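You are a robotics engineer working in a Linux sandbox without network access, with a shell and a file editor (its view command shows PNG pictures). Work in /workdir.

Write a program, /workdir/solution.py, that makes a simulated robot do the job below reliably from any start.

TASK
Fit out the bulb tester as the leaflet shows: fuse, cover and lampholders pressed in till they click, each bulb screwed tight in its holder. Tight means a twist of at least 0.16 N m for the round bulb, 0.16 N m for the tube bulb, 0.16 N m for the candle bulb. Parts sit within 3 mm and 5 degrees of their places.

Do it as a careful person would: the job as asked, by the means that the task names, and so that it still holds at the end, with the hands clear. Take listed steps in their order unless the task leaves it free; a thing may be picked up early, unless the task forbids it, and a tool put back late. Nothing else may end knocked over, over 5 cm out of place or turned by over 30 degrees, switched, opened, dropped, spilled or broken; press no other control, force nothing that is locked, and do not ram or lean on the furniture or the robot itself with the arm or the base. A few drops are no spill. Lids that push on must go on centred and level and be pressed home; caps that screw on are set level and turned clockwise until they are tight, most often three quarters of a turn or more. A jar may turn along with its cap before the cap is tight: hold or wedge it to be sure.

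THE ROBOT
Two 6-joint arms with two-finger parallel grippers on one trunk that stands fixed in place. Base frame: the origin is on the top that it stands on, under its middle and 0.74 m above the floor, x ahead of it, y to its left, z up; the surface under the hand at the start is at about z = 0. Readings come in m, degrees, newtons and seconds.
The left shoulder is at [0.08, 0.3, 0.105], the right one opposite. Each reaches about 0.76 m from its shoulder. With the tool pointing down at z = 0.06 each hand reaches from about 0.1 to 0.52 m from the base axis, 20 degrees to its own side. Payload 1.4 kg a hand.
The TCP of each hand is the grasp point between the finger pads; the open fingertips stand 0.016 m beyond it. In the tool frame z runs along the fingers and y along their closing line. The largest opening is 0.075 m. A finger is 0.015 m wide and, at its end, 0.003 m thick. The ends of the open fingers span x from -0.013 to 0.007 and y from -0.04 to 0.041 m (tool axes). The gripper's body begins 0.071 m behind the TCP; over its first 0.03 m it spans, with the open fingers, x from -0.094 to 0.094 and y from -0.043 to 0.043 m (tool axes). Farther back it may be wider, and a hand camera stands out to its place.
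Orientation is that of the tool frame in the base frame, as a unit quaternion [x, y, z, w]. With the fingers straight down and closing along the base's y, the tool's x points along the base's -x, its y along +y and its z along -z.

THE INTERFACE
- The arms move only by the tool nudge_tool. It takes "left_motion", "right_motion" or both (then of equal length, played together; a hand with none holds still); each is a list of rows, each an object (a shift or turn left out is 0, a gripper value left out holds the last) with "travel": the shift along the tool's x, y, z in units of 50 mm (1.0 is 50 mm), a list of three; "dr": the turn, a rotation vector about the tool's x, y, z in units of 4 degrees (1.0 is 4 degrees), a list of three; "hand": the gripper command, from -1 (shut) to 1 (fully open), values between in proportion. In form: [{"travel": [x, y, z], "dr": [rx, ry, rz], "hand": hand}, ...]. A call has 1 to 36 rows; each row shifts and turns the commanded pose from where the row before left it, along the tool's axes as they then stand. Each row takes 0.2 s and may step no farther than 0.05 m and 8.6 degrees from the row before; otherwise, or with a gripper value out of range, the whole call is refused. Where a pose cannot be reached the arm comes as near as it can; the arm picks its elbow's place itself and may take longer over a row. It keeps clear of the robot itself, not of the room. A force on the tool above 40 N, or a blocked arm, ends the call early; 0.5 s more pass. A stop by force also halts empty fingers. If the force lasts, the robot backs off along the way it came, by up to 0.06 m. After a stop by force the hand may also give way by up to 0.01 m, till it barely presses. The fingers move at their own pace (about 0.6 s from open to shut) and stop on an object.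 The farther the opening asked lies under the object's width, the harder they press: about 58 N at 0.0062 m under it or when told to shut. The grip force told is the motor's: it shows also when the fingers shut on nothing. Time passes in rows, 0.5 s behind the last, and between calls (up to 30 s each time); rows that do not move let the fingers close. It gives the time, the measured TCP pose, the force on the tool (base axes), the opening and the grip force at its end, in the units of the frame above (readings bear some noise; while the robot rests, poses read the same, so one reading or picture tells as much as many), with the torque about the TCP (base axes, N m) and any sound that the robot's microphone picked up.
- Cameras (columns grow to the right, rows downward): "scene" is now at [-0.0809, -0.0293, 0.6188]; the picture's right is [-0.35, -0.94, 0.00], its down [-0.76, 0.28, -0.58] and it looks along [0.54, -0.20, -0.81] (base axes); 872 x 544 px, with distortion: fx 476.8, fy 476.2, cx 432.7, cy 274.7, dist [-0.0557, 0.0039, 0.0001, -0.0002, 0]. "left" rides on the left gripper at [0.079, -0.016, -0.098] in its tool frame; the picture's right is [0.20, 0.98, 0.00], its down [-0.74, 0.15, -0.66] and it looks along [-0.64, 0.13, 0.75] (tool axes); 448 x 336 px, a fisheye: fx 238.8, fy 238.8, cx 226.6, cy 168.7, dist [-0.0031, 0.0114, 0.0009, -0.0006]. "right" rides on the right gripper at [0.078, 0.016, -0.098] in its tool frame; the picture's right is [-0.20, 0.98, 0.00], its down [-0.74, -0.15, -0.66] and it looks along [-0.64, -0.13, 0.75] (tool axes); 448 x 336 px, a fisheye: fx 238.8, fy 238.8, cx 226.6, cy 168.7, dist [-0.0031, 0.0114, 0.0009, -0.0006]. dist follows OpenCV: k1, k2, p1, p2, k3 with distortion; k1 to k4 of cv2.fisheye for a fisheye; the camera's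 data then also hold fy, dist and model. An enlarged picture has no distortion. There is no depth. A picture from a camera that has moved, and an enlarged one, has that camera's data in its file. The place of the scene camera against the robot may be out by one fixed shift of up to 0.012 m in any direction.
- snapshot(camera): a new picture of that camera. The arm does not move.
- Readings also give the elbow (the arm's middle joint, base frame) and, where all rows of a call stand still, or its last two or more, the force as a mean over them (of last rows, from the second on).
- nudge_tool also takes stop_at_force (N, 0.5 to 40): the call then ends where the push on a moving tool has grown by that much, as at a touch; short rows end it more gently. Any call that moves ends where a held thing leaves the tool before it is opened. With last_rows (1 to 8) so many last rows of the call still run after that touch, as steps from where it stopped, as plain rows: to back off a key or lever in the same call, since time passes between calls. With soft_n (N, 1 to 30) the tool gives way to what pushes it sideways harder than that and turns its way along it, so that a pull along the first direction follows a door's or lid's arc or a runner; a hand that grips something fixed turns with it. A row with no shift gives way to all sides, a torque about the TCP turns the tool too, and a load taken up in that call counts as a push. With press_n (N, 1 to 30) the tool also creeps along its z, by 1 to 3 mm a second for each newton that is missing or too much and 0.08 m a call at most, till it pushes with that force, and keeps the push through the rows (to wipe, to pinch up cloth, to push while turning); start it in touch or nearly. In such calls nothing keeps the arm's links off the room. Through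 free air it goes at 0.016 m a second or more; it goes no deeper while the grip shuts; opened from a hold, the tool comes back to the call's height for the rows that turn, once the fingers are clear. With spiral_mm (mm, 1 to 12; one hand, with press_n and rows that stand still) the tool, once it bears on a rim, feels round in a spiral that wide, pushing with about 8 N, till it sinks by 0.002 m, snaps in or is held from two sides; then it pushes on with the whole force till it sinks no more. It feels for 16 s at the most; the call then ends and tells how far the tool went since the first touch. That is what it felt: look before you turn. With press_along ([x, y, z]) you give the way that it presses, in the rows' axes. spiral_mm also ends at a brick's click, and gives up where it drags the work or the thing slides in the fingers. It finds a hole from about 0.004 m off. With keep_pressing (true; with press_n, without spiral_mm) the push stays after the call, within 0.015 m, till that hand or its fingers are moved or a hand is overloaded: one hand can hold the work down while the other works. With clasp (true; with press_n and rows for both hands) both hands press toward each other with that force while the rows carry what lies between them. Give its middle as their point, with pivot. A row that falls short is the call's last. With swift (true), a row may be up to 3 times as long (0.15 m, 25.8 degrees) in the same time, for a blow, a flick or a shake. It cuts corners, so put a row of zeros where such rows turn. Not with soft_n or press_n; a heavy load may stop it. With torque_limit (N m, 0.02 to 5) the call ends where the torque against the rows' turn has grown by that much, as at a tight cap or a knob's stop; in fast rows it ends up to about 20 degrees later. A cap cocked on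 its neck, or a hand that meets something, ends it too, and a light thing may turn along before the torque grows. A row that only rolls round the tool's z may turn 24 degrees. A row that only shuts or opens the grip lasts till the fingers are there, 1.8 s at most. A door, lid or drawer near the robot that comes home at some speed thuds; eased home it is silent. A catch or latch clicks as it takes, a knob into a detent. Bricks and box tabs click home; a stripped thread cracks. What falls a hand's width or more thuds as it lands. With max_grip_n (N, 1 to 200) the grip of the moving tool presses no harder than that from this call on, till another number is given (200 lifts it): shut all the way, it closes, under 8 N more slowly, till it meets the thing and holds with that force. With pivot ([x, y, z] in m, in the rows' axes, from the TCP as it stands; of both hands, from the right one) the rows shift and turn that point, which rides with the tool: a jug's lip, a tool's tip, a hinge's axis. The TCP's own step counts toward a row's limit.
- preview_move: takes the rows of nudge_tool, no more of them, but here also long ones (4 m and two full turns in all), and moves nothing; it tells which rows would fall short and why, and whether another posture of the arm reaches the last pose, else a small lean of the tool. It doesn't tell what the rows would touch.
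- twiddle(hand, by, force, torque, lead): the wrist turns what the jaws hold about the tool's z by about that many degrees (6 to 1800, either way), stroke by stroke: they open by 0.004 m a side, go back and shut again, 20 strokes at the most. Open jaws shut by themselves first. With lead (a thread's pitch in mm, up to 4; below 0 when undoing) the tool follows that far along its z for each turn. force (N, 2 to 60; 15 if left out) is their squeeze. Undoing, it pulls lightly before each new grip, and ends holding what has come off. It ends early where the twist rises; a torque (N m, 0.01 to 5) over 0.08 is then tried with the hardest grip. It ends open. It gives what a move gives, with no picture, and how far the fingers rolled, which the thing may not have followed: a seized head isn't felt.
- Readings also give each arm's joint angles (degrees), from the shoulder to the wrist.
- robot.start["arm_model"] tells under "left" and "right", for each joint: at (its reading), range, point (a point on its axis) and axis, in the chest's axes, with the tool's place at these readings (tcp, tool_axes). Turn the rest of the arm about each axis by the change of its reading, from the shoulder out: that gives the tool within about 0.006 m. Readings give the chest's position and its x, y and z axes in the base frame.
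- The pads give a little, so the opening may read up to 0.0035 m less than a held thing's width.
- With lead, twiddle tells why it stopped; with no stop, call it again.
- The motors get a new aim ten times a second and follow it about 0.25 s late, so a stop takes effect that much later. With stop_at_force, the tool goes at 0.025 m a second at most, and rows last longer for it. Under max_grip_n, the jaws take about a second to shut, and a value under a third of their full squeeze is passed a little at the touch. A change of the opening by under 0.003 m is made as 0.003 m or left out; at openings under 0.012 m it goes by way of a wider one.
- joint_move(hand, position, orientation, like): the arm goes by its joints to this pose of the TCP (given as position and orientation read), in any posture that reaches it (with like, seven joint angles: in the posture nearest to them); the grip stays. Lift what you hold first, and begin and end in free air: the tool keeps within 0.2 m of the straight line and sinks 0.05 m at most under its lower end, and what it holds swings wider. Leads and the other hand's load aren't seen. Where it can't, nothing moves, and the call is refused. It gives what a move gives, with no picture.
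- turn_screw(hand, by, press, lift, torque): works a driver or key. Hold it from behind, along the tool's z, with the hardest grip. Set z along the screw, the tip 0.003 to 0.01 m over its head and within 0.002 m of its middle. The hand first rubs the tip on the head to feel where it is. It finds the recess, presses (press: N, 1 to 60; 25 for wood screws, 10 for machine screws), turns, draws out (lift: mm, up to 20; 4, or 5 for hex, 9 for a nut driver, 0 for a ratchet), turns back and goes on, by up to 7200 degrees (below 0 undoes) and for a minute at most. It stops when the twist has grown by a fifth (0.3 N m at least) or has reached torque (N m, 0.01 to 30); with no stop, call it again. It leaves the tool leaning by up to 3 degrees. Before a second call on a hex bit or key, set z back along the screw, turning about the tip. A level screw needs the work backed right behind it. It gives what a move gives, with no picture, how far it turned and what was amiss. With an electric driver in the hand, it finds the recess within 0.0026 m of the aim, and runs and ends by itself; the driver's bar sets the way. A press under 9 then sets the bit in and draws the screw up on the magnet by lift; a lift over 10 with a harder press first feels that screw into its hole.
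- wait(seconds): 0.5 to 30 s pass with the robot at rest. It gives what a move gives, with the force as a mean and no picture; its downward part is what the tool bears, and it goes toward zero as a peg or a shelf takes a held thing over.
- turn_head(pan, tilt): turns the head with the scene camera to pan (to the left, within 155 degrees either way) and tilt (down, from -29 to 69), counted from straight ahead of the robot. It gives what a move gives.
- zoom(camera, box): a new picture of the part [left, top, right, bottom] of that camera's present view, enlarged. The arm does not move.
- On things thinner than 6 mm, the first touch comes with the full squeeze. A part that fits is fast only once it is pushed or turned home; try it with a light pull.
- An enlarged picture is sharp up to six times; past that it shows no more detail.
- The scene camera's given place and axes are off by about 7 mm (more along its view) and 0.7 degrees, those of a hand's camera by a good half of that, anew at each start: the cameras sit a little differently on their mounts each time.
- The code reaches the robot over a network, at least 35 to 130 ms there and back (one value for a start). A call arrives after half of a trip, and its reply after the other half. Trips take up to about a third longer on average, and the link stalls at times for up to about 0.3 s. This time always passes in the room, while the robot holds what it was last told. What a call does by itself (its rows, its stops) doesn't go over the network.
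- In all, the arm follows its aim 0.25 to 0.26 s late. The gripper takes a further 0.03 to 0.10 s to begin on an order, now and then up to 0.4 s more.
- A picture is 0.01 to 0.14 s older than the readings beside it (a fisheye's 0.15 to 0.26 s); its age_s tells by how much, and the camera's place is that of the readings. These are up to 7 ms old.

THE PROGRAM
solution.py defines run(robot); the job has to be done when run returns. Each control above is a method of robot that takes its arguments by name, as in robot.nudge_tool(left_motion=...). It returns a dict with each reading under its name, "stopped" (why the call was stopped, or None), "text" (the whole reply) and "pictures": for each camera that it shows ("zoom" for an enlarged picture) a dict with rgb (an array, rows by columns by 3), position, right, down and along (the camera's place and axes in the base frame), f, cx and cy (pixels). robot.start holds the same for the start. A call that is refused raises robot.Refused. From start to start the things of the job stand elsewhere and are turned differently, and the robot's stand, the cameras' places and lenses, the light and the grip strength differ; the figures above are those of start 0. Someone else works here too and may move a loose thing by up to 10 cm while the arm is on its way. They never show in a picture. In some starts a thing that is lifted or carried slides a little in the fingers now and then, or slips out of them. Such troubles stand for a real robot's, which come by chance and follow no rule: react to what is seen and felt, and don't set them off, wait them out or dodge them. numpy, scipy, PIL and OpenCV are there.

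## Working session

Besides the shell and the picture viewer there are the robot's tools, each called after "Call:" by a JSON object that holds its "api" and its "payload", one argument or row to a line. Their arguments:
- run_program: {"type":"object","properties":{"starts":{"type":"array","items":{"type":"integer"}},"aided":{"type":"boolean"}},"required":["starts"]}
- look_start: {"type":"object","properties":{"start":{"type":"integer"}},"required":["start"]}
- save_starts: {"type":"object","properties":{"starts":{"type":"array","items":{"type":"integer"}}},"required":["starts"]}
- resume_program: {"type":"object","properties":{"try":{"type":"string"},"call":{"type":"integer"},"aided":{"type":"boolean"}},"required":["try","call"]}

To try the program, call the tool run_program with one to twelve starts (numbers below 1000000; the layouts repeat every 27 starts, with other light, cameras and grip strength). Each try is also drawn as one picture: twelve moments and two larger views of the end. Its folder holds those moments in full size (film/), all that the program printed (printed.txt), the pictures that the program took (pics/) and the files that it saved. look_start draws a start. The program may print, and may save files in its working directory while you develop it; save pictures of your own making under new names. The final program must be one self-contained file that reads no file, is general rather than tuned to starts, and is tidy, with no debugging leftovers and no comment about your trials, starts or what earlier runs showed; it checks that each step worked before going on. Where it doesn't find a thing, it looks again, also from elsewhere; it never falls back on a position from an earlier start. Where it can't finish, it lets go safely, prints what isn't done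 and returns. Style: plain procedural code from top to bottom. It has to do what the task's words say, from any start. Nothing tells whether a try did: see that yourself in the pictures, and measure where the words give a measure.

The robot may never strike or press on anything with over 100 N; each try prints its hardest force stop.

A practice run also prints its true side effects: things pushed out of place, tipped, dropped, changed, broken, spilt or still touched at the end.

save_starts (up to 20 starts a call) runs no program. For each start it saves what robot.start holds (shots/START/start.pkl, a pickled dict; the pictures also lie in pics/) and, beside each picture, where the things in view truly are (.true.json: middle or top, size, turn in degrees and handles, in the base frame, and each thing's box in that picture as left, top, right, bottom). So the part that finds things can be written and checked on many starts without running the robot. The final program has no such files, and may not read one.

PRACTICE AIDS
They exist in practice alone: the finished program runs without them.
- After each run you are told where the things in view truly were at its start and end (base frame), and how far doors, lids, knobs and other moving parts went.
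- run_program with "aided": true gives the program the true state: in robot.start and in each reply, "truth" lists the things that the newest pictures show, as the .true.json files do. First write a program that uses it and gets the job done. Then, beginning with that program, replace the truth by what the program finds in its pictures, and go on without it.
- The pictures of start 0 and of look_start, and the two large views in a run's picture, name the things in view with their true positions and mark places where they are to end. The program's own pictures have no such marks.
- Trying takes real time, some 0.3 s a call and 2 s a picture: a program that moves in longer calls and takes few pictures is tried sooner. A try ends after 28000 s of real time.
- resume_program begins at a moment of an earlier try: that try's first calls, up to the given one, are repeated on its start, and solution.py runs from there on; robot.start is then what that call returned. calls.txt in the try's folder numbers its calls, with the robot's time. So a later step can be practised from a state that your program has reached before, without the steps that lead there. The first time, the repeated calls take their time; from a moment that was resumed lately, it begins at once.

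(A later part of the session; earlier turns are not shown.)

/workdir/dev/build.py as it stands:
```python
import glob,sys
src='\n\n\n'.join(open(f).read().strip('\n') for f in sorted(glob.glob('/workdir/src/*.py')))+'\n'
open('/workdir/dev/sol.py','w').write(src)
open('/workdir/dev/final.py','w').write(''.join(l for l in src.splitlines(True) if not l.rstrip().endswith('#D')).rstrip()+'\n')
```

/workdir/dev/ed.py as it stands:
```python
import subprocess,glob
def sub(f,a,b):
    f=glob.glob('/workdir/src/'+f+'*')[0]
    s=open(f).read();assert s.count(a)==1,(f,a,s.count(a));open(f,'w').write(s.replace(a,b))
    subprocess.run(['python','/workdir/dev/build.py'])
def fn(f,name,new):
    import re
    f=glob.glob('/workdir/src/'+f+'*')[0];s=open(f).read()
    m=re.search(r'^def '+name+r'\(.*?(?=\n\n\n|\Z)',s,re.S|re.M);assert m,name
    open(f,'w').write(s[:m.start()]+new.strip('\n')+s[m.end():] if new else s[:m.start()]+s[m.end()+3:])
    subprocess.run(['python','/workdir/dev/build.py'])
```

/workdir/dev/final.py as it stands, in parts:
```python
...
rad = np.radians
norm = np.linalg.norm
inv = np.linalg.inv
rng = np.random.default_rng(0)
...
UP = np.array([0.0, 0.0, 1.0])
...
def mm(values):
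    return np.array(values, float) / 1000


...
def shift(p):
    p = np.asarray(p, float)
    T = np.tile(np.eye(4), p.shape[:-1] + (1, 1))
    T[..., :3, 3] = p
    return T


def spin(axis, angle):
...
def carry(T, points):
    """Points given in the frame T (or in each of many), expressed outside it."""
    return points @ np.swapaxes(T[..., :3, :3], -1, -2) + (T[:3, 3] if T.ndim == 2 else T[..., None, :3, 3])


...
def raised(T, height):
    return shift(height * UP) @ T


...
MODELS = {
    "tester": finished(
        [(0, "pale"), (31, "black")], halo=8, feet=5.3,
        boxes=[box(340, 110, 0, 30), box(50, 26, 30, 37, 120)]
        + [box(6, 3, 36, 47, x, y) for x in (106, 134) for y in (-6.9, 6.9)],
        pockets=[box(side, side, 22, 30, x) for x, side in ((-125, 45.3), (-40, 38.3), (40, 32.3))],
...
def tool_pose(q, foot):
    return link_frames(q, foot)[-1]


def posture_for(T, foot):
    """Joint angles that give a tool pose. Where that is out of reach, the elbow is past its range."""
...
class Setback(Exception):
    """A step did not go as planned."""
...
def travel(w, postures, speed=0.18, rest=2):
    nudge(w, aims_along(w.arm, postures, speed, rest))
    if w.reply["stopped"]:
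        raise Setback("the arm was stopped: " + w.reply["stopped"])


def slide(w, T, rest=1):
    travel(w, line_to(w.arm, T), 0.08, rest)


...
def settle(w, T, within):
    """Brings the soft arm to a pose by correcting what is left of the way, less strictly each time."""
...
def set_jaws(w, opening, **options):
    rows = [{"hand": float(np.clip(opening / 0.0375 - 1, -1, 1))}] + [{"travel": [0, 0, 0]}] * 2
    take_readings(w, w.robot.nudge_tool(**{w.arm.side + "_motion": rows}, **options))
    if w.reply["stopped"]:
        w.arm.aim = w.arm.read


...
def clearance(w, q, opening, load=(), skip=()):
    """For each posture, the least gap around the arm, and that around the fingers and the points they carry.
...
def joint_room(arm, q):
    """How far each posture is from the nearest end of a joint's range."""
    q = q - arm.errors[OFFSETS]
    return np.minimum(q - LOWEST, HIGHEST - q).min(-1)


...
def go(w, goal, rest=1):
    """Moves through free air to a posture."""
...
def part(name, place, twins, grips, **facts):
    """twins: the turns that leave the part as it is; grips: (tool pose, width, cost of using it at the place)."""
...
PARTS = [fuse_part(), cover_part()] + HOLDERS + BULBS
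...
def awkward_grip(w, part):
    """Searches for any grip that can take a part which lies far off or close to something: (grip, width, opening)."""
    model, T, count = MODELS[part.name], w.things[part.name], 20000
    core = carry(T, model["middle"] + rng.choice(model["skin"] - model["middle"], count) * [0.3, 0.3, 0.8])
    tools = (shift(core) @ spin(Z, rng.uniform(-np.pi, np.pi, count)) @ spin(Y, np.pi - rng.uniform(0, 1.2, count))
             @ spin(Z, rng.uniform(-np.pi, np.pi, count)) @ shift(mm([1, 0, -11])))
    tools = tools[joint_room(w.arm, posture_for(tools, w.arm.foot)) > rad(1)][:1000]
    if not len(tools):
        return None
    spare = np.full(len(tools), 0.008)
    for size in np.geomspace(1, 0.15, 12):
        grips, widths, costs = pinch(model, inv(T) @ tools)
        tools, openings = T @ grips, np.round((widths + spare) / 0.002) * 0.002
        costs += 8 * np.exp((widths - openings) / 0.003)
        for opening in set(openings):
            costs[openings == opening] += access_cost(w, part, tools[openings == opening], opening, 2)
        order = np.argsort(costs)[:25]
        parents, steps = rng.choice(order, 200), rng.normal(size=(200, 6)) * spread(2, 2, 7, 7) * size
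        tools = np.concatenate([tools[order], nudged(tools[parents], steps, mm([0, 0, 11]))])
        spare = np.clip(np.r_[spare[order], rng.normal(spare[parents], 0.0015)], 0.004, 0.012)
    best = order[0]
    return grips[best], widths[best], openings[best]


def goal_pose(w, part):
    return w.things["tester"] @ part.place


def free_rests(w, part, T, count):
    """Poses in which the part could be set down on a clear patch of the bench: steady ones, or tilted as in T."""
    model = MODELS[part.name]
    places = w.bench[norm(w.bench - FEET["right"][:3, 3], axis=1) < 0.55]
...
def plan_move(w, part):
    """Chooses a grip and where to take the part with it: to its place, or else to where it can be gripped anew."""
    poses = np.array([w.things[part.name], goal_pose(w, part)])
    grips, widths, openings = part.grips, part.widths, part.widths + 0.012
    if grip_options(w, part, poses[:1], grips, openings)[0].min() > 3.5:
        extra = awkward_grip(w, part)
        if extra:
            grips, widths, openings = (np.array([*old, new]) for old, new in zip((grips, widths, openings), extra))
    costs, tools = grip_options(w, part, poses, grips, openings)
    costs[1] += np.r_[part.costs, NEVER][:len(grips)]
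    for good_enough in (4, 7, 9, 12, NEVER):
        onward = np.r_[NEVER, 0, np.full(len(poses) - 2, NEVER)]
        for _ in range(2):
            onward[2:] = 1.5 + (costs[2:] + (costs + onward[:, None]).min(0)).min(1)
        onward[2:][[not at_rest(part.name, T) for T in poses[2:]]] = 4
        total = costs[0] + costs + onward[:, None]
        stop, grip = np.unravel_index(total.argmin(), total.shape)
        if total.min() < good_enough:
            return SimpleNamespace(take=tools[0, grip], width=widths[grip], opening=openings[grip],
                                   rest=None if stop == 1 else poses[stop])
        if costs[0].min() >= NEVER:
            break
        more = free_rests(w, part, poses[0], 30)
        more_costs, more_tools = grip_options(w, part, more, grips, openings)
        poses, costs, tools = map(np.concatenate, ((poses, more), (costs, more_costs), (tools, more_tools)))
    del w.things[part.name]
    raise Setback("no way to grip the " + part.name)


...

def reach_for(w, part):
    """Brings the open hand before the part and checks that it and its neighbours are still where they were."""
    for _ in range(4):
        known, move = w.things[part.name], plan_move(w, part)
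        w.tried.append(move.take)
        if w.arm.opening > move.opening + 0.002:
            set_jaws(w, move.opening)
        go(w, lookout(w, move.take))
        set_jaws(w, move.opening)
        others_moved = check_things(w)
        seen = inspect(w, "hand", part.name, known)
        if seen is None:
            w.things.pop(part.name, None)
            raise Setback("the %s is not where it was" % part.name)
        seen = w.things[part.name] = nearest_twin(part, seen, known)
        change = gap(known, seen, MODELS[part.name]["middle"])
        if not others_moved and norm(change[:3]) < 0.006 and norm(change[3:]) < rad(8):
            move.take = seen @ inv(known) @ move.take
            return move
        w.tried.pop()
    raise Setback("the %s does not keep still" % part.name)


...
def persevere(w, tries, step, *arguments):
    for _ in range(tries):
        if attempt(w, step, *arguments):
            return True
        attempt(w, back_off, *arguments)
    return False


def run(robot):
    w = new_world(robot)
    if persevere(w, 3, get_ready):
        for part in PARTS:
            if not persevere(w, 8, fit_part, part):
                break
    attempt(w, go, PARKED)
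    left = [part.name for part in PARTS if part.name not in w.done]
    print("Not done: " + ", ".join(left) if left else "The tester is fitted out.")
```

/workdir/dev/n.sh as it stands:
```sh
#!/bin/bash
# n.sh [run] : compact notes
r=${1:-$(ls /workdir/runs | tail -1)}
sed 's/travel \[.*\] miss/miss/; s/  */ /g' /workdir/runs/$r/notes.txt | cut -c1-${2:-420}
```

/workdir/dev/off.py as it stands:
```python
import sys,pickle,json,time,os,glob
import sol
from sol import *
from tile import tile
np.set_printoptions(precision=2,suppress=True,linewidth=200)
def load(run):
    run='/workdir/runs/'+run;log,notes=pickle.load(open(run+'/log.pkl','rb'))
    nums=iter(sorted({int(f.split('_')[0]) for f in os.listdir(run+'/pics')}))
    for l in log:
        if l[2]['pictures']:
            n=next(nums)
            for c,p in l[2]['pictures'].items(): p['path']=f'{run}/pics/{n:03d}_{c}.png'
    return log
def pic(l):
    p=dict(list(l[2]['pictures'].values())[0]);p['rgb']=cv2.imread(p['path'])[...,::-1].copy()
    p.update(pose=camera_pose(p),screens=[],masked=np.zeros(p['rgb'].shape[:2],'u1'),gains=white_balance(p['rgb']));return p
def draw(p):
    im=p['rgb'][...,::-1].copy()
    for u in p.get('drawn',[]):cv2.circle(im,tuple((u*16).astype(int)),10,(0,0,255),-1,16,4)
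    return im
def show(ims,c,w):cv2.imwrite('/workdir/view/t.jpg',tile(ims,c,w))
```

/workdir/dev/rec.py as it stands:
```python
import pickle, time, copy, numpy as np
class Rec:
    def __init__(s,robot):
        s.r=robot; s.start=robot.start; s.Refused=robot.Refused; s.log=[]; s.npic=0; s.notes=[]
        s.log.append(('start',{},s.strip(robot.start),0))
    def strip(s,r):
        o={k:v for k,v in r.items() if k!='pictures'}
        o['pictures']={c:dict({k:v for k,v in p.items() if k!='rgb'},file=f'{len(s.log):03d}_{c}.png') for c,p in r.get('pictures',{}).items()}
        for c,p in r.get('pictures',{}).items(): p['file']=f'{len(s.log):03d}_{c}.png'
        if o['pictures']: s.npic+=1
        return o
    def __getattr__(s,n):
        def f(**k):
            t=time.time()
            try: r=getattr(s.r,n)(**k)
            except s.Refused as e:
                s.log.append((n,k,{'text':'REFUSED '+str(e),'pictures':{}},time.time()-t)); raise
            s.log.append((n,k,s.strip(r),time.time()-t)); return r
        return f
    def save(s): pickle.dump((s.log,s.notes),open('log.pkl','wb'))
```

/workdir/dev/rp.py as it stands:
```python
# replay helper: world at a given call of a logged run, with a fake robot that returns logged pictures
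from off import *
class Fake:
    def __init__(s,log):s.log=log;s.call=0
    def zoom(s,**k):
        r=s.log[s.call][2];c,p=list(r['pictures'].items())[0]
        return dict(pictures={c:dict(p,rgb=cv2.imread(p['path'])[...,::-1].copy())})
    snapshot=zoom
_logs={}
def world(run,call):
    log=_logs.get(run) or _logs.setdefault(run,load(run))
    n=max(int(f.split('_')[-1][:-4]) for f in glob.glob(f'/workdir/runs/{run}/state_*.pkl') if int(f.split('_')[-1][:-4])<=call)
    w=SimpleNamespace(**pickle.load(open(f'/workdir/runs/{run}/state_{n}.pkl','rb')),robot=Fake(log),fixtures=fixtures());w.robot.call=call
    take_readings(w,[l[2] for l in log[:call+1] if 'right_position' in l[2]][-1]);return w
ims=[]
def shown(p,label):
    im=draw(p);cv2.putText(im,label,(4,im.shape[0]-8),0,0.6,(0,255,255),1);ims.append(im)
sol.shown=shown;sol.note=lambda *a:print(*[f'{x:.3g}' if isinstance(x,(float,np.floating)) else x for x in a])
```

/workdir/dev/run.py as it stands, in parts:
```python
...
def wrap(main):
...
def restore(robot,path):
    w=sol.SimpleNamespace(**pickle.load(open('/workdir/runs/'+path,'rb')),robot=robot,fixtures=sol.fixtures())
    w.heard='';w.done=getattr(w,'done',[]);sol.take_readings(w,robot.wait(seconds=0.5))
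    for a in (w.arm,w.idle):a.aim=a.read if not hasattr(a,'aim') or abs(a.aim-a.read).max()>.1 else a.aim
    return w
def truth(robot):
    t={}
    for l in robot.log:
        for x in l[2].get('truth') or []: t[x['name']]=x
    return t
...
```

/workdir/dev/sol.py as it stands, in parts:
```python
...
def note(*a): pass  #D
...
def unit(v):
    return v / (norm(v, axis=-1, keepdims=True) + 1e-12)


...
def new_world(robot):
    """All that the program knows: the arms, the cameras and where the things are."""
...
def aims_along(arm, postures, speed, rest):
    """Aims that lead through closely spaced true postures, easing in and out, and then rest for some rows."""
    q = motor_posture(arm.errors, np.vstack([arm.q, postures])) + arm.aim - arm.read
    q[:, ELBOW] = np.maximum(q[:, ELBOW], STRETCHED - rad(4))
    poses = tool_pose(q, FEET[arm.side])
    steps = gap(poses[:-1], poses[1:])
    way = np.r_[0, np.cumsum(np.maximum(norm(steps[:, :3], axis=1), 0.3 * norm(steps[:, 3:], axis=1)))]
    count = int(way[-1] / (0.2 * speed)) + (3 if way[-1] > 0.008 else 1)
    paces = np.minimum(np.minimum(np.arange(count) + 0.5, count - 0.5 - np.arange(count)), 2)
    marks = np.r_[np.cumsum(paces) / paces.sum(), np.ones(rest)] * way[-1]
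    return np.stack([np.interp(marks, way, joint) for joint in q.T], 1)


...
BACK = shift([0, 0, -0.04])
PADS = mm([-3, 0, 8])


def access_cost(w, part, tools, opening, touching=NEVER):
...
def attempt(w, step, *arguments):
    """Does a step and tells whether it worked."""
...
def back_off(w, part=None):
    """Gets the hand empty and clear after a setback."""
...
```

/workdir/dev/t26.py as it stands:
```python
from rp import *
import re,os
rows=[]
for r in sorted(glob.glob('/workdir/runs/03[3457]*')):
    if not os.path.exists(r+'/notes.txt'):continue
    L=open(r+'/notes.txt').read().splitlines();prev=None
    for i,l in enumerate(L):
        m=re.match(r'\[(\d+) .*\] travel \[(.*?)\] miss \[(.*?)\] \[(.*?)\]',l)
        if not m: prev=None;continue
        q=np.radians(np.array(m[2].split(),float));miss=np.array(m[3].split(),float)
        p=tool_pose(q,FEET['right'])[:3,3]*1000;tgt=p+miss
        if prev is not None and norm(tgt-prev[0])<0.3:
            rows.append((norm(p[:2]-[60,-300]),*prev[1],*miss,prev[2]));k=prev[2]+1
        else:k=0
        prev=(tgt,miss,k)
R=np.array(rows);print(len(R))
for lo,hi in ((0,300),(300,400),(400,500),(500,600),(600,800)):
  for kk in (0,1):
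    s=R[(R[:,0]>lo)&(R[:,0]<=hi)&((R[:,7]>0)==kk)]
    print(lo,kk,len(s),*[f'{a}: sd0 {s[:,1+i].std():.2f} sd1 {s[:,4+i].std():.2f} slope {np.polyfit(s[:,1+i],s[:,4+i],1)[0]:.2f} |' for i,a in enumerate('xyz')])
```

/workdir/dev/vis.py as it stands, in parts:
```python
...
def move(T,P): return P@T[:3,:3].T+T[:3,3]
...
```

```bash
cd /workdir/dev; cat > /tmp/e3.py <<'EOF'
import sys; sys.path.insert(0,'/workdir/dev')
from ed import *
sub('f','''    del w.things[part.name]
    raise Setback("no way to grip the " + part.name)
''','''    return None


def plan_rake(w, part):
    """A stroke that lays the shut fingers over a far part, as far beyond it as they reach, and draws them in."""
    skin, count = carry(w.things[part.name], MODELS[part.name]["skin"]), 3000
    top = np.r_[skin.mean(0)[:2], skin[:, Z].max() + 0.005]
    facing = shift(top) @ spin(Z, np.arctan2(*(top - w.arm.foot[:3, 3])[[Y, X]]))
    overhangs, rolls = rng.uniform(0.01, 0.035, count), rng.choice([1, -1], count) * rng.uniform(70, 95, count)
    tools = (spin(Y, np.pi - rad(rng.uniform(40, 70, count))) @ spin(Z, rad(rolls))
             @ shift(np.outer(overhangs, UP) + mm([3, 0, -16])))
    steps = mm([[-5, 0, 30], [0, 0, 0], [0, 0, -8], [0, 0, 0], [-15, 0, 30]]) + np.zeros((count, 1, 1))
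    steps[:, 3:, X] -= 1.2 * overhangs[:, None]
    strokes = posture_for(facing @ shift(steps) @ tools[:, None], w.arm.foot)
    ok = joint_room(w.arm, strokes).min(1) > rad(1)
    if not ok.any():
        return None
    rooms = clearance(w, strokes[ok][:, [0, 1, 3, 4]].reshape(-1, 6), 0, skip=[part.name])
    body, fingers = rooms.reshape(-1, 4, 2).min(1).T
    merits = (overhangs[ok] + np.minimum(body, 0.015)) * (body > 0.005) * (fingers > 0)
    note("rake", overhangs[ok][merits.argmax()] * 1000, body[merits.argmax()] * 1000, fingers[merits.argmax()] * 1000, np.degrees(strokes[ok][merits.argmax(), 1]))  #D
    return strokes[ok][merits.argmax()] if merits.max() > 0 else None
''')
sub('g','''def reach_for(w, part):''','''def draw_near(w, part):
    """Rolls or drags the part a little way toward the arm, if it lies too far off to be gripped."""
    far = norm(carry(inv(w.arm.foot) @ w.things[part.name], MODELS[part.name]["middle"])[:2]) > 0.66
    stroke = plan_rake(w, part) if far else None
    if stroke is not None:
        set_jaws(w, 0, max_grip_n=10)
        go(w, stroke[0])
        settle(w, raised(tool_pose(stroke[1], w.arm.foot), 0.012), 0.0025)
        slide(w, tool_pose(stroke[2], w.arm.foot))
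        travel(w, np.vstack([np.linspace(a, b, 10) for a, b in zip(stroke[2:], stroke[3:])]), 0.06)


def reach_for(w, part):''')
sub('g','''        w.tried.append(move.take)
        if w.arm.opening''','''        if move is None:
            draw_near(w, part)
            del w.things[part.name]
            raise Setback("no way to grip the %s where it lay" % part.name)
        w.tried.append(move.take)
        if w.arm.opening''')
sub('h','persevere(w, 8, fit_part','persevere(w, 12, fit_part')
EOF
python /tmp/e3.py; ls ../runs/037_start147 | grep state; cat > t27.py <<'EOF'
from rp import *
import time
w=world('037_start147',84);p=PARTS[0];T=w.things[p.name]
for d in (0.04,0.05,0.06,0.07,0.086,0.095,0.105,0.115):
    w.things[p.name]=shift([d,0.006,0])@T;t=time.time()
    print(d,norm(carry(inv(w.arm.foot)@w.things[p.name],MODELS[p.name]['middle'])[:2])-.02,plan_move(w,p) is not None,plan_rake(w,p) is not None,time.time()-t)
EOF
OMP_NUM_THREADS=1 python t27.py
```

```text
state_0.pkl
state_105.pkl
state_114.pkl
state_122.pkl
state_130.pkl
state_138.pkl
state_146.pkl
state_84.pkl
state_99.pkl
awkward cartridge fuse 6.05 [1.33] 38.9 at [-4.01  0.86  0.01] y up 0.0583
plan cartridge fuse stop 35 cost 9.81 3.97 1.53 tilts [48.97 34.04] [-1. -1.]
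rake 14 14.5 2 [ 9.71 71.72 31.35 34.17 -2.71 68.56]
0.04 0.6560718162209909 True True 4.0565855503082275
awkward cartridge fuse 14.9 [4.26] 10.2 at [-3.94 -3.1   9.67] y up 0.62
rake 15.1 11.1 1.47 [ 9.51 75.06 26.14 34.24 -2.78 69.77]
0.05 0.6657524701077578 False True 2.8350741863250732
awkward cartridge fuse 17.1 [4.71] 10.1 at [ -3.85  -3.61 -19.67] y up -0.688
rake 13.7 8.24 2.92 [ 9.26 75.57 26.64 31.15 -2.91 73.11]
0.06 0.6754421180620682 False True 2.3757636547088623
awkward cartridge fuse 16.7 [4.23] 10.1 at [-3.45 -3.22 14.21] y up 0.685
rake 12.8 6.44 3.54 [ 9.18 76.52 26.4  27.13 -2.97 69.04]
0.07 0.6851403893095633 False True 2.187791109085083
awkward cartridge fuse 20.8 [5.69] 10.1 at [-3.42 -4.12 -8.57] y up 0.771
rake 13.5 6.51 4.49 [ 16.63  78.66  26.05  21.99   3.13 -80.26]
0.086 0.7006746906914963 False True 1.6815626621246338
awkward cartridge fuse 99.2 [0.] 38.9 at [ 2.8   2.8  -0.58] y up 0.232
rake 11.4 9.15 6.14 [ 16.47  79.26  26.66  18.46   3.22 -82.24]
0.095 0.7094215363378419 False True 0.9098150730133057
awkward cartridge fuse 24.9 [7.54] 10.2 at [-3.5  -4.51 18.73] y up 0.798
rake 13.9 6.89 5.67 [ 16.28  81.79  25.46  13.21   3.36 -85.59]
0.105 0.7191473437973803 False True 1.0638279914855957
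awkward cartridge fuse 28.8 [5.83] 10.2 at [-2.42 -4.85 -7.38] y up 0.897
rake 17.5 -20.7 5.64 [ 8.25 82.94 30.47 -1.5  -3.65 83.75]
0.115 0.7288803334026143 False False 0.691347599029541
```

```bash
cd /workdir/dev; cat > /tmp/e3.py <<'EOF'
import sys; sys.path.insert(0,'/workdir/dev')
from ed import *
sub('f','skin[:, Z].max() + 0.005]','skin[:, Z].max() + 0.007]')
sub('f','(overhangs[ok] + np.minimum(body, 0.015))','(2 * overhangs[ok] + np.minimum(body, 0.015))')
EOF
python /tmp/e3.py; OMP_NUM_THREADS=1 python t27.py | grep rake
cat > ../solution.py <<'EOF'
import sys; sys.path.insert(0,'/workdir/dev')
from run import *
import sol
def main(robot):
    w=restore(robot,'037_start147/state_105.pkl')
    sol.persevere(w,8,sol.fit_part,sol.PARTS[0])
run=wrap(main)
EOF
```

```text
rake 18.6 12.8 0.742 [ 9.69 74.33 26.45 36.69 -2.71 69.99]
rake 20 8.78 0.144 [ 9.56 75.21 26.81 32.13 -2.81 68.25]
rake 20.2 5.54 0.562 [ 9.4  76.27 26.6  28.3  -2.91 67.81]
rake 16.6 5.43 3.21 [ 9.2  78.05 23.78 27.64 -2.98 68.75]
rake 16.7 5.27 4.74 [ 16.63  79.83  24.17  22.18   3.15 -80.96]
rake 14.2 6.63 6.57 [ 16.44  79.35  27.14  16.48   3.26 -79.9 ]
rake 15.8 5.53 7.05 [ 16.28  80.65  28.82   9.43   3.42 -85.56]
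rake 10.4 5.62 9.88 [ 16.09  82.63  25.57   9.67   3.45 -88.98]
```

Call:
{"api": "resume_program", "payload": {
  "try": "037_start147",
  "call": 105,
  "aided": true
}}

```text
start 147: the program ran to its end; ended at 526 s after 132 calls; force stops 0; side effects: none; picture: runs/041_start147/film.png
truly, at the start (base frame, m): white lampholder middle [0.233, -0.331, 0.022], turned 29.0 degrees; round bulb middle [0.471, -0.212, 0.019], turned -82.0 degrees; black lampholder middle [0.241, -0.241, 0.022], turned -5.0 degrees; tube bulb middle [0.398, -0.288, 0.014], turned -70.0 degrees; brown lampholder middle [0.067, -0.145, 0.015], turned -18.0 degrees; candle bulb middle [0.585, -0.286, 0.017], turned -100.0 degrees; cartridge fuse middle [0.681, -0.137, 0.005], turned -99.0 degrees; leaflet middle [0.402, 0.154, 0.133], turned 13.0 degrees; bulb block middle [0.64, -0.22, 0.012], turned 0.0 degrees; fuse cradle middle [0.63, -0.13, 0.012], turned 0.0 degrees
truly, at the end (base frame, m): white lampholder middle [0.233, -0.331, 0.022], turned 29.0 degrees; round bulb middle [0.471, -0.212, 0.019], turned -82.0 degrees; black lampholder middle [0.241, -0.241, 0.022], turned -5.0 degrees; tube bulb middle [0.398, -0.288, 0.014], turned -70.0 degrees; brown lampholder middle [0.067, -0.145, 0.015], turned -18.0 degrees; candle bulb middle [0.585, -0.286, 0.017], turned -100.0 degrees; cartridge fuse middle [0.47, -0.11, 0.052], turned -180.0 degrees; fuse cradle middle [0.63, -0.13, 0.012], turned 0.0 degrees; bulb block middle [0.64, -0.22, 0.012], turned 0.0 degrees; leaflet middle [0.402, 0.154, 0.133], turned 13.0 degrees
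Setback: no way to grip the cartridge fuse where it lay
Setback: no way to grip the cartridge fuse where it lay
Setback: no way to grip the cartridge fuse where it lay
Setback: no way to grip the cartridge fuse where it lay
```

```bash
cd /workdir/dev; ./n.sh 041_start147 200 | awk -F'[[ ]' '$2<=82' | grep -v "\] path\|FREE\|overview\|vs truth\|inspect scene"; cat > /tmp/q.py <<'EOF'
import sys; sys.path.insert(0,'/workdir/dev')
from rp import *
run=sys.argv[1];name=sys.argv[2]
log=load(run);last=None
for c,l in enumerate(log[:int(sys.argv[3])]):
    for t in l[2].get('truth') or []:
        if name in t['name'] and (t['centre'],t['tilt'])!=last: last=(t['centre'],t['tilt']);print(c,t['centre'],t['yaw'],t['tilt'])
    if 'leant' in l[2].get('text',''):print(c,'LEANT')
EOF
python /tmp/q.py 041_start147 cartr 90
```

```text
[1 197s r2] SAVED 1
[3 207s r8] miss [-1.2 0.92 3.13] [-0.28 -0.05 0.03]
[8 213s r31] awkward cartridge fuse 20.8 [5.53] 10.1 at [-3.24 4.09 22.01] y up 0.788
[8 213s r31] rake 14.4 5.65 6.22 [ 16.72 78.13 27.26 22.24 3.12 -88.91]
[9 227s r36] jaws 0 11.1 None
[11 238s r43] miss [-1.62 2.25 0.18] [0.09 0.29 0.35]
[12 240s r44] miss [-0.97 0.08 -7.35] [-0.28 0.55 0.08]
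[13 242s r45] miss [2.36 0.54 7.46] [ 0.46 -0.97 -0.11]
[14 243s r46] miss [-1.89 -0.73 -6.2 ] [-0.33 0.65 -0.03]
[15 244s r47] miss [1.84 0.42 8.64] [-0.06 -0.79 -0.07]
[16 246s r48] miss [-1.06 -1.2 -4.96] [-0.18 0.42 -0.07]
[17 248s r49] miss [-3.07 1.09 -6.75] [-0.05 1.38 0.25]
[18 250s r51] miss [ 4.34 0.72 12.6 ] [ 0.44 -1.55 -0.43]
[18 250s r51] SETBACK fit_part no way to grip the cartridge fuse where it lay
[21 254s r54] miss [-0.58 0.39 6.13] [ 0.16 -0.51 -0.12]
[21 254s r54] SAVED 21
[23 265s r60] miss [-1.62 1.12 -1.21] [ 0.37 -0.51 -0.31]
[28 271s r82] awkward cartridge fuse 19.7 [4.26] 10.1 at [-4.11 -3.62 3.16] y up -0.667
[28 271s r84] rake 15.9 5.57 3.78 [ 16.63 79.21 23.41 25.07 3.02 -74.07]
[29 282s r86] jaws 0 39.2 None
[31 293s r93] miss [-2.46 2.85 -6.42] [-0.71 0.64 0.31]
[32 295s r94] miss [1.04 0.11 2.07] [ 0.26 -0.29 0.09]
[33 297s r96] miss [-3.4 1.17 -6.71] [0.3 1.25 0.04]
[34 299s r97] miss [ 4.18 0.5 16.57] [ 0.64 -1.66 -0.18]
[34 299s r97] SETBACK fit_part no way to grip the cartridge fuse where it lay
[37 304s r100] miss [-0.22 0.91 6.72] [ 0.17 -0.76 -0.11]
[37 304s r100] SAVED 37
[39 314s r107] miss [ 0.82 3.55 -1.08] [ 0.46 -0.73 -0.34]
[44 321s r132] awkward cartridge fuse 99.2 [0.01] 38.9 at [6.74 2.1 0.5 ] y up -0.125
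[44 321s r134] rake 17 6.07 2.89 [ 9.28 74.51 30.25 25.93 -2.97 69.98]
[45 334s r136] jaws 0 0 None
[47 345s r143] miss [-0.26 1.52 -9.72] [-0.66 0.53 0.29]
[48 347s r144] miss [1.4 1.02 3.97] [ 0.29 -0.29 0.06]
[49 348s r145] miss [-0.66 -0.14 -0.66] [ 0.05 0.18 -0.14]
[50 350s r146] miss [-5.91 0.07 -9.63] [-0.15 1.83 0.3 ]
[51 352s r148] miss [ 4.59 -1.9 18.49] [ 0.04 -2.47 -0.04]
[51 352s r148] SETBACK fit_part no way to grip the cartridge fuse where it lay
[54 357s r150] miss [ 0.32 -1.03 3.2 ] [ 0.16 -0.48 -0.01]
[54 357s r151] SAVED 54
[56 367s r157] miss [ 1.44 3.8 -1.61] [0.64 0.11 0.01]
[61 374s r182] awkward cartridge fuse 7.61 [1.26] 38.9 at [-4.06 0.57 -0.04] y up 0.027
[61 374s r183] rake 20.6 7.46 0.408 [ 17.47 74.91 26.64 36.47 2.66 -82.86]
[62 387s r187] jaws 0 0.2 None
[64 397s r194] miss [-1.24 5.26 -8.07] [-0.46 0.89 0.25]
[65 399s r195] miss [ 2.43 -0.35 4.2 ] [ 0.42 -0.62 -0.33]
[66 400s r195] miss [1.34 0.31 5.22] [ 0.38 -0.29 0.11]
[67 402s r196] miss [ 0.71 0.06 -4.36] [0.11 0.36 0.15]
[68 403s r197] miss [ -6.39 -0.25 -10.8 ] [-0.35 1.77 0.18]
[69 406s r199] miss [-2.61 -1.54 18.83] [ 0.92 -2.52 -0.29]
[69 406s r199] SETBACK fit_part no way to grip the cartridge fuse where it lay
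[72 410s r203] miss [-0.03 0.97 8.27] [ 0.55 -1.32 -0.06]
[72 410s r203] SAVED 72
[74 421s r209] miss [-1.16 2.52 0.12] [ 0.28 -0.31 -0.43]
[79 427s r232] awkward cartridge fuse 5.24 [1.77] 38.8 at [-5.2 1.04 -0.02] y up 0.0365
[79 427s r234] plan cartridge fuse stop 5 cost 8.45 3.27 0.995 tilts [46.62 32.11] [-1. -1.]
[81 448s r242] miss [ 0.47 3.85 -5.83] [-0.16 0.02 0.36]
0 [0.767, -0.131, 0.005] -100.0 135
17 [0.769, -0.131, 0.005] -100.0 158
18 [0.76, -0.132, 0.005] -100.0 76
33 [0.762, -0.131, 0.005] -99.0 114
34 [0.744, -0.131, 0.005] -100.0 74
50 [0.746, -0.131, 0.005] -100.0 43
51 [0.727, -0.133, 0.005] -99.0 147
65 [0.727, -0.133, 0.005] -99.0 153
68 [0.731, -0.132, 0.005] -98.0 153
69 [0.708, -0.133, 0.005] -100.0 9
70 [0.708, -0.133, 0.005] -100.0 7
71 [0.705, -0.132, 0.005] -100.0 48
72 [0.705, -0.133, 0.005] -100.0 45
89 [0.705, -0.132, 0.005] -99.0 45
```

View /workdir/runs/041_start147/film.png

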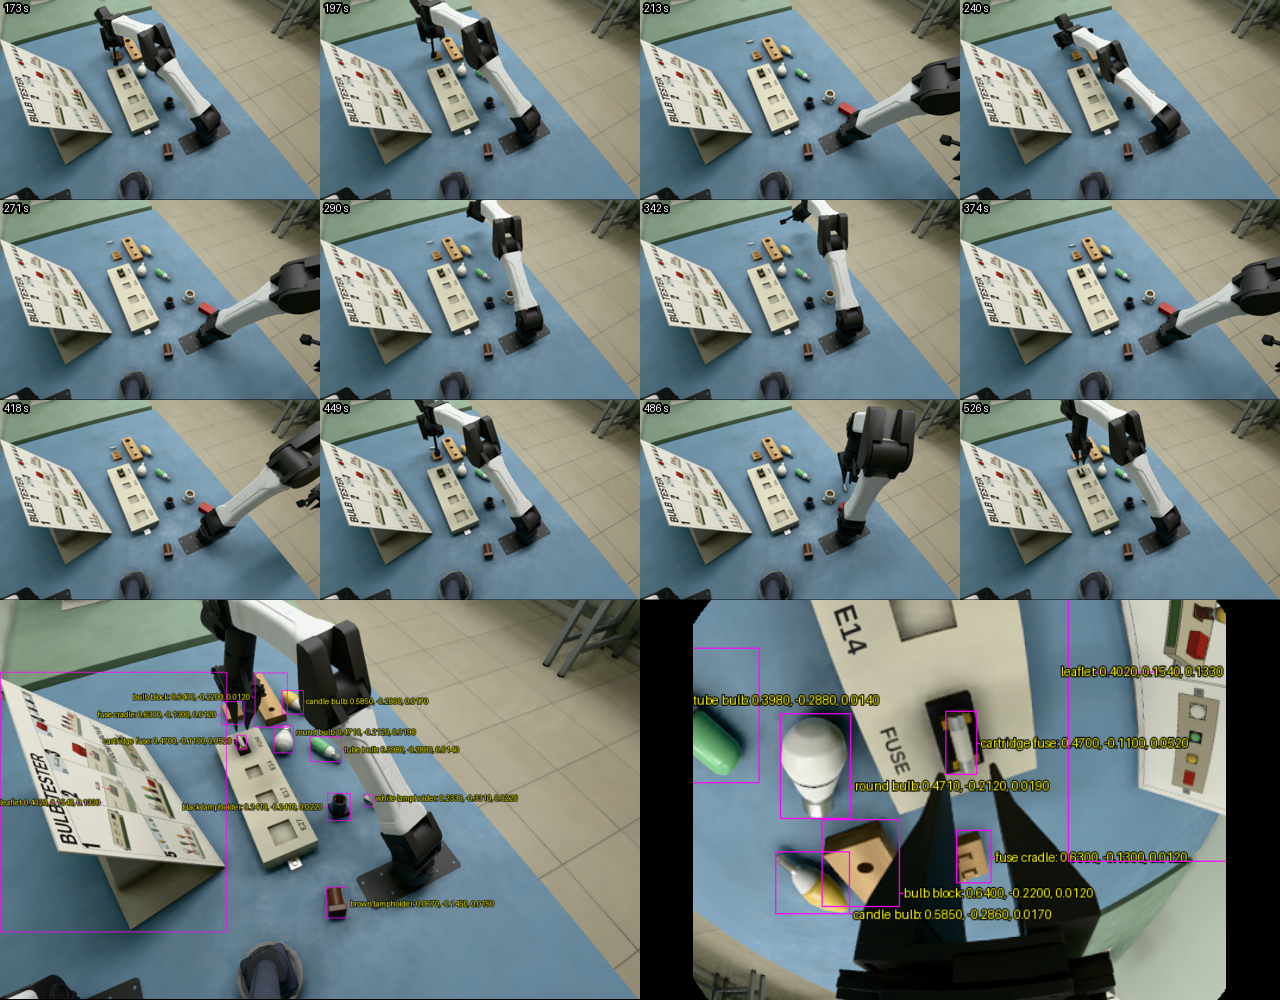

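```bash
cd /workdir/dev; cp versions/final_036.py ../solution.py; cat >> t26.py <<'EOF'
print()
for lo,hi in ((0,400),(400,500),(500,800)):
  for a,b in ((0,2),(2,3),(3,4),(4,5),(5,6.5),(6.5,8),(8,30)):
    s=R[(R[:,0]>lo)&(R[:,0]<=hi)&(abs(R[:,3])>a)&(abs(R[:,3])<=b)]
    if len(s):print(lo,a,len(s),'ratio pct',np.percentile(s[:,6]/s[:,3],[10,25,50,75,90]).round(2))
EOF
python t26.py | tail -22
```

```text
600 0 53 x: sd0 1.24 sd1 0.89 slope -0.35 | y: sd0 1.24 sd1 0.67 slope -0.02 | z: sd0 3.15 sd1 2.59 slope 0.14 |
600 1 31 x: sd0 1.20 sd1 0.94 slope 0.50 | y: sd0 0.83 sd1 0.57 slope 0.13 | z: sd0 3.29 sd1 2.67 slope 0.39 |

0 0 1020 ratio pct [-2.33 -0.73  0.14  0.97  2.03]
0 2 187 ratio pct [-0.37 -0.12  0.21  0.48  0.84]
0 3 76 ratio pct [-0.47 -0.29  0.05  0.28  0.49]
0 4 22 ratio pct [-0.31 -0.06  0.2   0.34  0.65]
0 5 6 ratio pct [-0.03  0.07  0.14  0.18  0.54]
0 6.5 2 ratio pct [0.23 0.31 0.45 0.59 0.68]
400 0 92 ratio pct [-1.79 -0.74  0.34  1.36  3.24]
400 2 51 ratio pct [-0.71 -0.13  0.32  0.67  0.96]
400 3 24 ratio pct [-0.27 -0.07  0.06  0.47  0.75]
400 4 16 ratio pct [-0.26 -0.21  0.02  0.24  0.35]
400 5 7 ratio pct [-0.16  0.07  0.1   0.17  0.33]
400 6.5 4 ratio pct [-0.39 -0.29 -0.15  0.01  0.14]
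500 0 86 ratio pct [-5.95 -2.89  0.23  1.03  3.8 ]
500 2 44 ratio pct [-0.74 -0.26  0.21  0.86  1.22]
500 3 41 ratio pct [-0.81 -0.19  0.18  0.72  0.93]
500 4 25 ratio pct [-0.48 -0.25  0.13  0.56  0.72]
500 5 24 ratio pct [-0.21 -0.07  0.07  0.35  0.56]
500 6.5 10 ratio pct [-0.74 -0.49 -0.3  -0.17  0.09]
500 8 8 ratio pct [-0.35 -0.26 -0.04  0.06  0.14]
```

```bash
cd /workdir/dev; cat > /tmp/e3.py <<'EOF'
import sys; sys.path.insert(0,'/workdir/dev')
from ed import *
sub('d','(3 if way[-1] > 0.008 else 1)','(3 if way[-1] > 0.005 else 1)')
sub('g','["middle"])[:2]) > 0.66','["middle"])[:2]) > SURE_REACH')
sub('f','PADS = mm([-3, 0, 8])\n','PADS = mm([-3, 0, 8])\nSURE_REACH = 0.66\n')
EOF
python /tmp/e3.py; cat > rake.py <<'EOF'
import sys; sys.path.insert(0,'/workdir/dev')
from run import *
import sol
from sol import *
def main(robot):
    w=new_world(robot);sol.SURE_REACH=0.5
    persevere(w,3,get_ready)
    for p in PARTS:
        if p.name in w.things and norm(carry(inv(w.arm.foot)@w.things[p.name],MODELS[p.name]['middle'])[:2])>0.54:
            for k in range(2):
                t=truth(robot)[p.name];a=np.array(t['centre']);T=w.things[p.name];u=unit((a-[.06,-.3,0])*[1,1,0])
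                attempt(w,draw_near,p);del w.things[p.name];back_off(w,p)
                if not attempt(w,locate,p):break
                b=np.array(truth(robot)[p.name]['centre'])
                print(p.name,'reach %.0f radial %.2f out %.0f side %.0f'%(norm((a-[.06,-.3,0])[:2])*1000,T[:3,2]@u,(b-a)@u*1000,np.cross(u,b-a)[2]*1000))
run=wrap(main)
EOF
cp rake.py ../solution.py
```

```text
(no output)
```

Call:
{"api": "run_program", "payload": {
  "starts": [154,156,157,158,139,146],
  "aided": true
}}

```text
start 154: the program ran to its end; ended at 271 s after 110 calls; force stops 0; side effects: none; picture: runs/042_start154/film.png
truly, at the start (base frame, m): white lampholder middle [0.205, -0.335, 0.022], turned 46.0 degrees; round bulb middle [0.378, -0.281, 0.04], turned -81.0 degrees; black lampholder middle [0.139, 0.19, 0.022], turned -84.0 degrees; tube bulb middle [0.562, -0.26, 0.014], turned 32.0 degrees; brown lampholder middle [0.179, -0.177, 0.015], turned 132.0 degrees; candle bulb middle [0.424, -0.341, 0.017], turned -110.0 degrees; cartridge fuse middle [0.701, -0.311, 0.005], turned -140.0 degrees; fuse cover middle [0.044, -0.079, 0.014], turned 40.0 degrees; bulb block middle [0.509, -0.467, 0.012], turned -45.0 degrees; fuse cradle middle [0.668, -0.349, 0.012], turned -7.0 degrees; leaflet middle [0.577, -0.028, 0.133], turned -35.0 degrees
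truly, at the end (base frame, m): white lampholder middle [0.205, -0.335, 0.022], turned 46.0 degrees; round bulb middle [0.378, -0.281, 0.04], turned -81.0 degrees; black lampholder middle [0.139, 0.19, 0.022], turned -84.0 degrees; tube bulb middle [0.562, -0.26, 0.014], turned 32.0 degrees; brown lampholder middle [0.179, -0.177, 0.015], turned 132.0 degrees; candle bulb middle [0.424, -0.341, 0.017], turned -110.0 degrees; cartridge fuse middle [0.653, -0.297, 0.005], turned -143.0 degrees; fuse cover middle [0.044, -0.079, 0.014], turned 40.0 degrees
cartridge fuse reach 641 radial -0.76 out -26 side 5
cartridge fuse reach 615 radial -0.78 out -22 side 9

start 156: the program ran to its end; ended at 361 s after 143 calls; force stops 0; side effects: none; picture: runs/042_start156/film.png
truly, at the start (base frame, m): white lampholder middle [0.189, 0.124, 0.022], turned -153.0 degrees; round bulb middle [0.624, -0.26, 0.019], turned -31.0 degrees; black lampholder middle [0.253, 0.008, 0.022], turned -46.0 degrees; tube bulb middle [0.305, -0.381, 0.014], turned -167.0 degrees; brown lampholder middle [0.182, -0.2, 0.015], turned 80.0 degrees; candle bulb middle [0.331, -0.272, 0.017], turned -131.0 degrees; cartridge fuse middle [0.626, -0.567, 0.005], turned -9.0 degrees; fuse cover middle [0.231, -0.316, 0.014], turned -120.0 degrees; fuse cradle middle [0.566, -0.396, 0.012], turned -45.0 degrees; bulb block middle [0.509, -0.467, 0.012], turned -45.0 degrees; leaflet middle [0.675, -0.009, 0.133], turned -55.0 degrees
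truly, at the end (base frame, m): white lampholder middle [0.189, 0.124, 0.022], turned -153.0 degrees; round bulb middle [0.545, -0.289, 0.019], turned 118.0 degrees; black lampholder middle [0.253, 0.008, 0.022], turned -46.0 degrees; tube bulb middle [0.305, -0.381, 0.014], turned -167.0 degrees; brown lampholder middle [0.182, -0.2, 0.015], turned 80.0 degrees; candle bulb middle [0.331, -0.272, 0.017], turned -131.0 degrees; fuse cover middle [0.231, -0.316, 0.014], turned -120.0 degrees
cartridge fuse reach 626 radial -0.96 out -10 side 6
cartridge fuse reach 616 radial -0.95 out -34 side -0
round bulb reach 565 radial -0.93 out -47 side -2
round bulb reach 518 radial -0.87 out -34 side -22

start 157: the program ran to its end; ended at 409 s after 156 calls; force stops 0; side effects: none; picture: runs/042_start157/film.png
truly, at the start (base frame, m): white lampholder middle [0.165, -0.256, 0.022], turned 78.0 degrees; round bulb middle [0.302, -0.502, 0.019], turned -73.0 degrees; black lampholder middle [0.157, -0.164, 0.022], turned 118.0 degrees; tube bulb middle [0.327, -0.368, 0.014], turned -42.0 degrees; brown lampholder middle [0.119, 0.05, 0.015], turned -160.0 degrees; candle bulb middle [0.682, -0.264, 0.017], turned 47.0 degrees; fuse cover middle [0.075, -0.089, 0.014], turned 95.0 degrees; fuse cradle middle [0.558, -0.389, 0.012], turned -53.0 degrees; bulb block middle [0.509, -0.467, 0.012], turned -45.0 degrees; leaflet middle [0.54, 0.069, 0.133], turned -55.0 degrees
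truly, at the end (base frame, m): white lampholder middle [0.165, -0.256, 0.022], turned 78.0 degrees; round bulb middle [0.302, -0.502, 0.019], turned -73.0 degrees; black lampholder middle [0.157, -0.164, 0.022], turned 118.0 degrees; tube bulb middle [0.327, -0.368, 0.014], turned -42.0 degrees; brown lampholder middle [0.119, 0.05, 0.015], turned -160.0 degrees; candle bulb middle [0.58, -0.277, 0.017], turned -74.0 degrees; cartridge fuse middle [0.522, -0.419, 0.005], turned -44.0 degrees; fuse cover middle [0.075, -0.089, 0.014], turned 95.0 degrees
cartridge fuse reach 535 radial 0.67 out -21 side -4
cartridge fuse reach 514 radial 0.72 out -37 side -4
candle bulb reach 623 radial -0.93 out -42 side 3
candle bulb reach 581 radial -0.91 out -61 side -10

start 158: the program ran to its end; ended at 254 s after 105 calls; force stops 0; side effects: none; picture: runs/042_start158/film.png
truly, at the start (base frame, m): white lampholder middle [0.192, -0.212, 0.022], turned 93.0 degrees; round bulb middle [0.664, -0.381, 0.019], turned -15.0 degrees; black lampholder middle [0.157, 0.029, 0.022], turned 114.0 degrees; tube bulb middle [0.531, -0.521, 0.046], turned 34.0 degrees; brown lampholder middle [0.149, 0.119, 0.015], turned 86.0 degrees; candle bulb middle [0.284, -0.361, 0.017], turned 138.0 degrees; cartridge fuse middle [0.527, -0.351, 0.005], turned 81.0 degrees; fuse cover middle [0.308, 0.054, 0.014], turned 26.0 degrees; fuse cradle middle [0.566, -0.396, 0.012], turned -45.0 degrees; bulb block middle [0.473, -0.52, 0.012], turned -43.0 degrees; leaflet middle [0.574, 0.025, 0.133], turned -41.0 degrees
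truly, at the end (base frame, m): white lampholder middle [0.192, -0.212, 0.022], turned 93.0 degrees; round bulb middle [0.585, -0.363, 0.019], turned -123.0 degrees; black lampholder middle [0.157, 0.029, 0.022], turned 114.0 degrees; tube bulb middle [0.531, -0.521, 0.046], turned 34.0 degrees; brown lampholder middle [0.149, 0.119, 0.015], turned 86.0 degrees; candle bulb middle [0.284, -0.361, 0.017], turned 138.0 degrees; cartridge fuse middle [0.527, -0.351, 0.005], turned 81.0 degrees; fuse cover middle [0.308, 0.054, 0.014], turned 26.0 degrees
round bulb reach 609 radial -0.44 out -46 side -2
round bulb reach 563 radial -0.44 out -35 side 9

start 139: the program ran to its end; ended at 444 s after 165 calls; force stops 0; side effects: none; picture: runs/042_start139/film.png
truly, at the start (base frame, m): white lampholder middle [0.095, -0.074, 0.022], turned -116.0 degrees; round bulb middle [0.337, -0.249, 0.019], turned 110.0 degrees; black lampholder middle [0.202, 0.071, 0.022], turned -98.0 degrees; tube bulb middle [0.612, -0.426, 0.014], turned -144.0 degrees; brown lampholder middle [0.176, -0.195, 0.015], turned -12.0 degrees; candle bulb middle [0.381, -0.359, 0.017], turned 35.0 degrees; cartridge fuse middle [0.638, -0.317, 0.005], turned 29.0 degrees; fuse cover middle [0.315, -0.166, 0.014], turned -23.0 degrees; leaflet middle [0.54, 0.203, 0.133], turned -52.0 degrees; bulb block middle [0.509, -0.396, 0.012], turned -45.0 degrees; fuse cradle middle [0.566, -0.325, 0.012], turned -45.0 degrees
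truly, at the end (base frame, m): white lampholder middle [0.095, -0.074, 0.022], turned -116.0 degrees; round bulb middle [0.337, -0.249, 0.019], turned 110.0 degrees; black lampholder middle [0.202, 0.071, 0.022], turned -98.0 degrees; tube bulb middle [0.573, -0.414, 0.014], turned -139.0 degrees; brown lampholder middle [0.176, -0.195, 0.015], turned -12.0 degrees; candle bulb middle [0.381, -0.359, 0.017], turned 35.0 degrees; cartridge fuse middle [0.602, -0.253, 0.005], turned 28.0 degrees; fuse cover middle [0.315, -0.166, 0.014], turned -23.0 degrees; bulb block middle [0.504, -0.4, 0.012], turned -49.0 degrees; fuse cradle middle [0.566, -0.325, 0.012], turned -45.0 degrees
cartridge fuse reach 578 radial -0.87 out -25 side 41
cartridge fuse reach 555 radial -0.90 out -11 side 23
tube bulb reach 566 radial -0.74 out -27 side 0
Setback: can't find the tube bulb

start 146: the program ran to its end; ended at 433 s after 149 calls; force stops 0; side effects: none; picture: runs/042_start146/film.png
truly, at the start (base frame, m): white lampholder middle [0.161, 0.056, 0.022], turned -83.0 degrees; round bulb middle [0.3, -0.287, 0.019], turned -123.0 degrees; black lampholder middle [0.147, -0.105, 0.022], turned -36.0 degrees; tube bulb middle [0.232, -0.229, 0.014], turned -66.0 degrees; brown lampholder middle [0.182, 0.146, 0.015], turned -111.0 degrees; candle bulb middle [0.634, -0.306, 0.017], turned 11.0 degrees; cartridge fuse middle [0.315, -0.139, 0.005], turned -30.0 degrees; fuse cover middle [0.143, -0.2, 0.014], turned 122.0 degrees; bulb block middle [0.509, -0.396, 0.012], turned -45.0 degrees; fuse cradle middle [0.566, -0.325, 0.012], turned -45.0 degrees; leaflet middle [0.488, 0.13, 0.133], turned -62.0 degrees
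truly, at the end (base frame, m): white lampholder middle [0.161, 0.056, 0.022], turned -83.0 degrees; round bulb middle [0.3, -0.287, 0.019], turned -123.0 degrees; black lampholder middle [0.147, -0.105, 0.022], turned -36.0 degrees; tube bulb middle [0.232, -0.229, 0.014], turned -66.0 degrees; brown lampholder middle [0.182, 0.146, 0.015], turned -111.0 degrees; candle bulb middle [0.573, -0.319, 0.017], turned -169.0 degrees; cartridge fuse middle [0.315, -0.139, 0.005], turned -30.0 degrees; fuse cover middle [0.143, -0.2, 0.014], turned 122.0 degrees; bulb block middle [0.509, -0.396, 0.012], turned -45.0 degrees; fuse cradle middle [0.538, -0.342, 0.012], turned -51.0 degrees
candle bulb reach 574 radial -0.61 out -32 side -9
Setback: can't find the candle bulb
```

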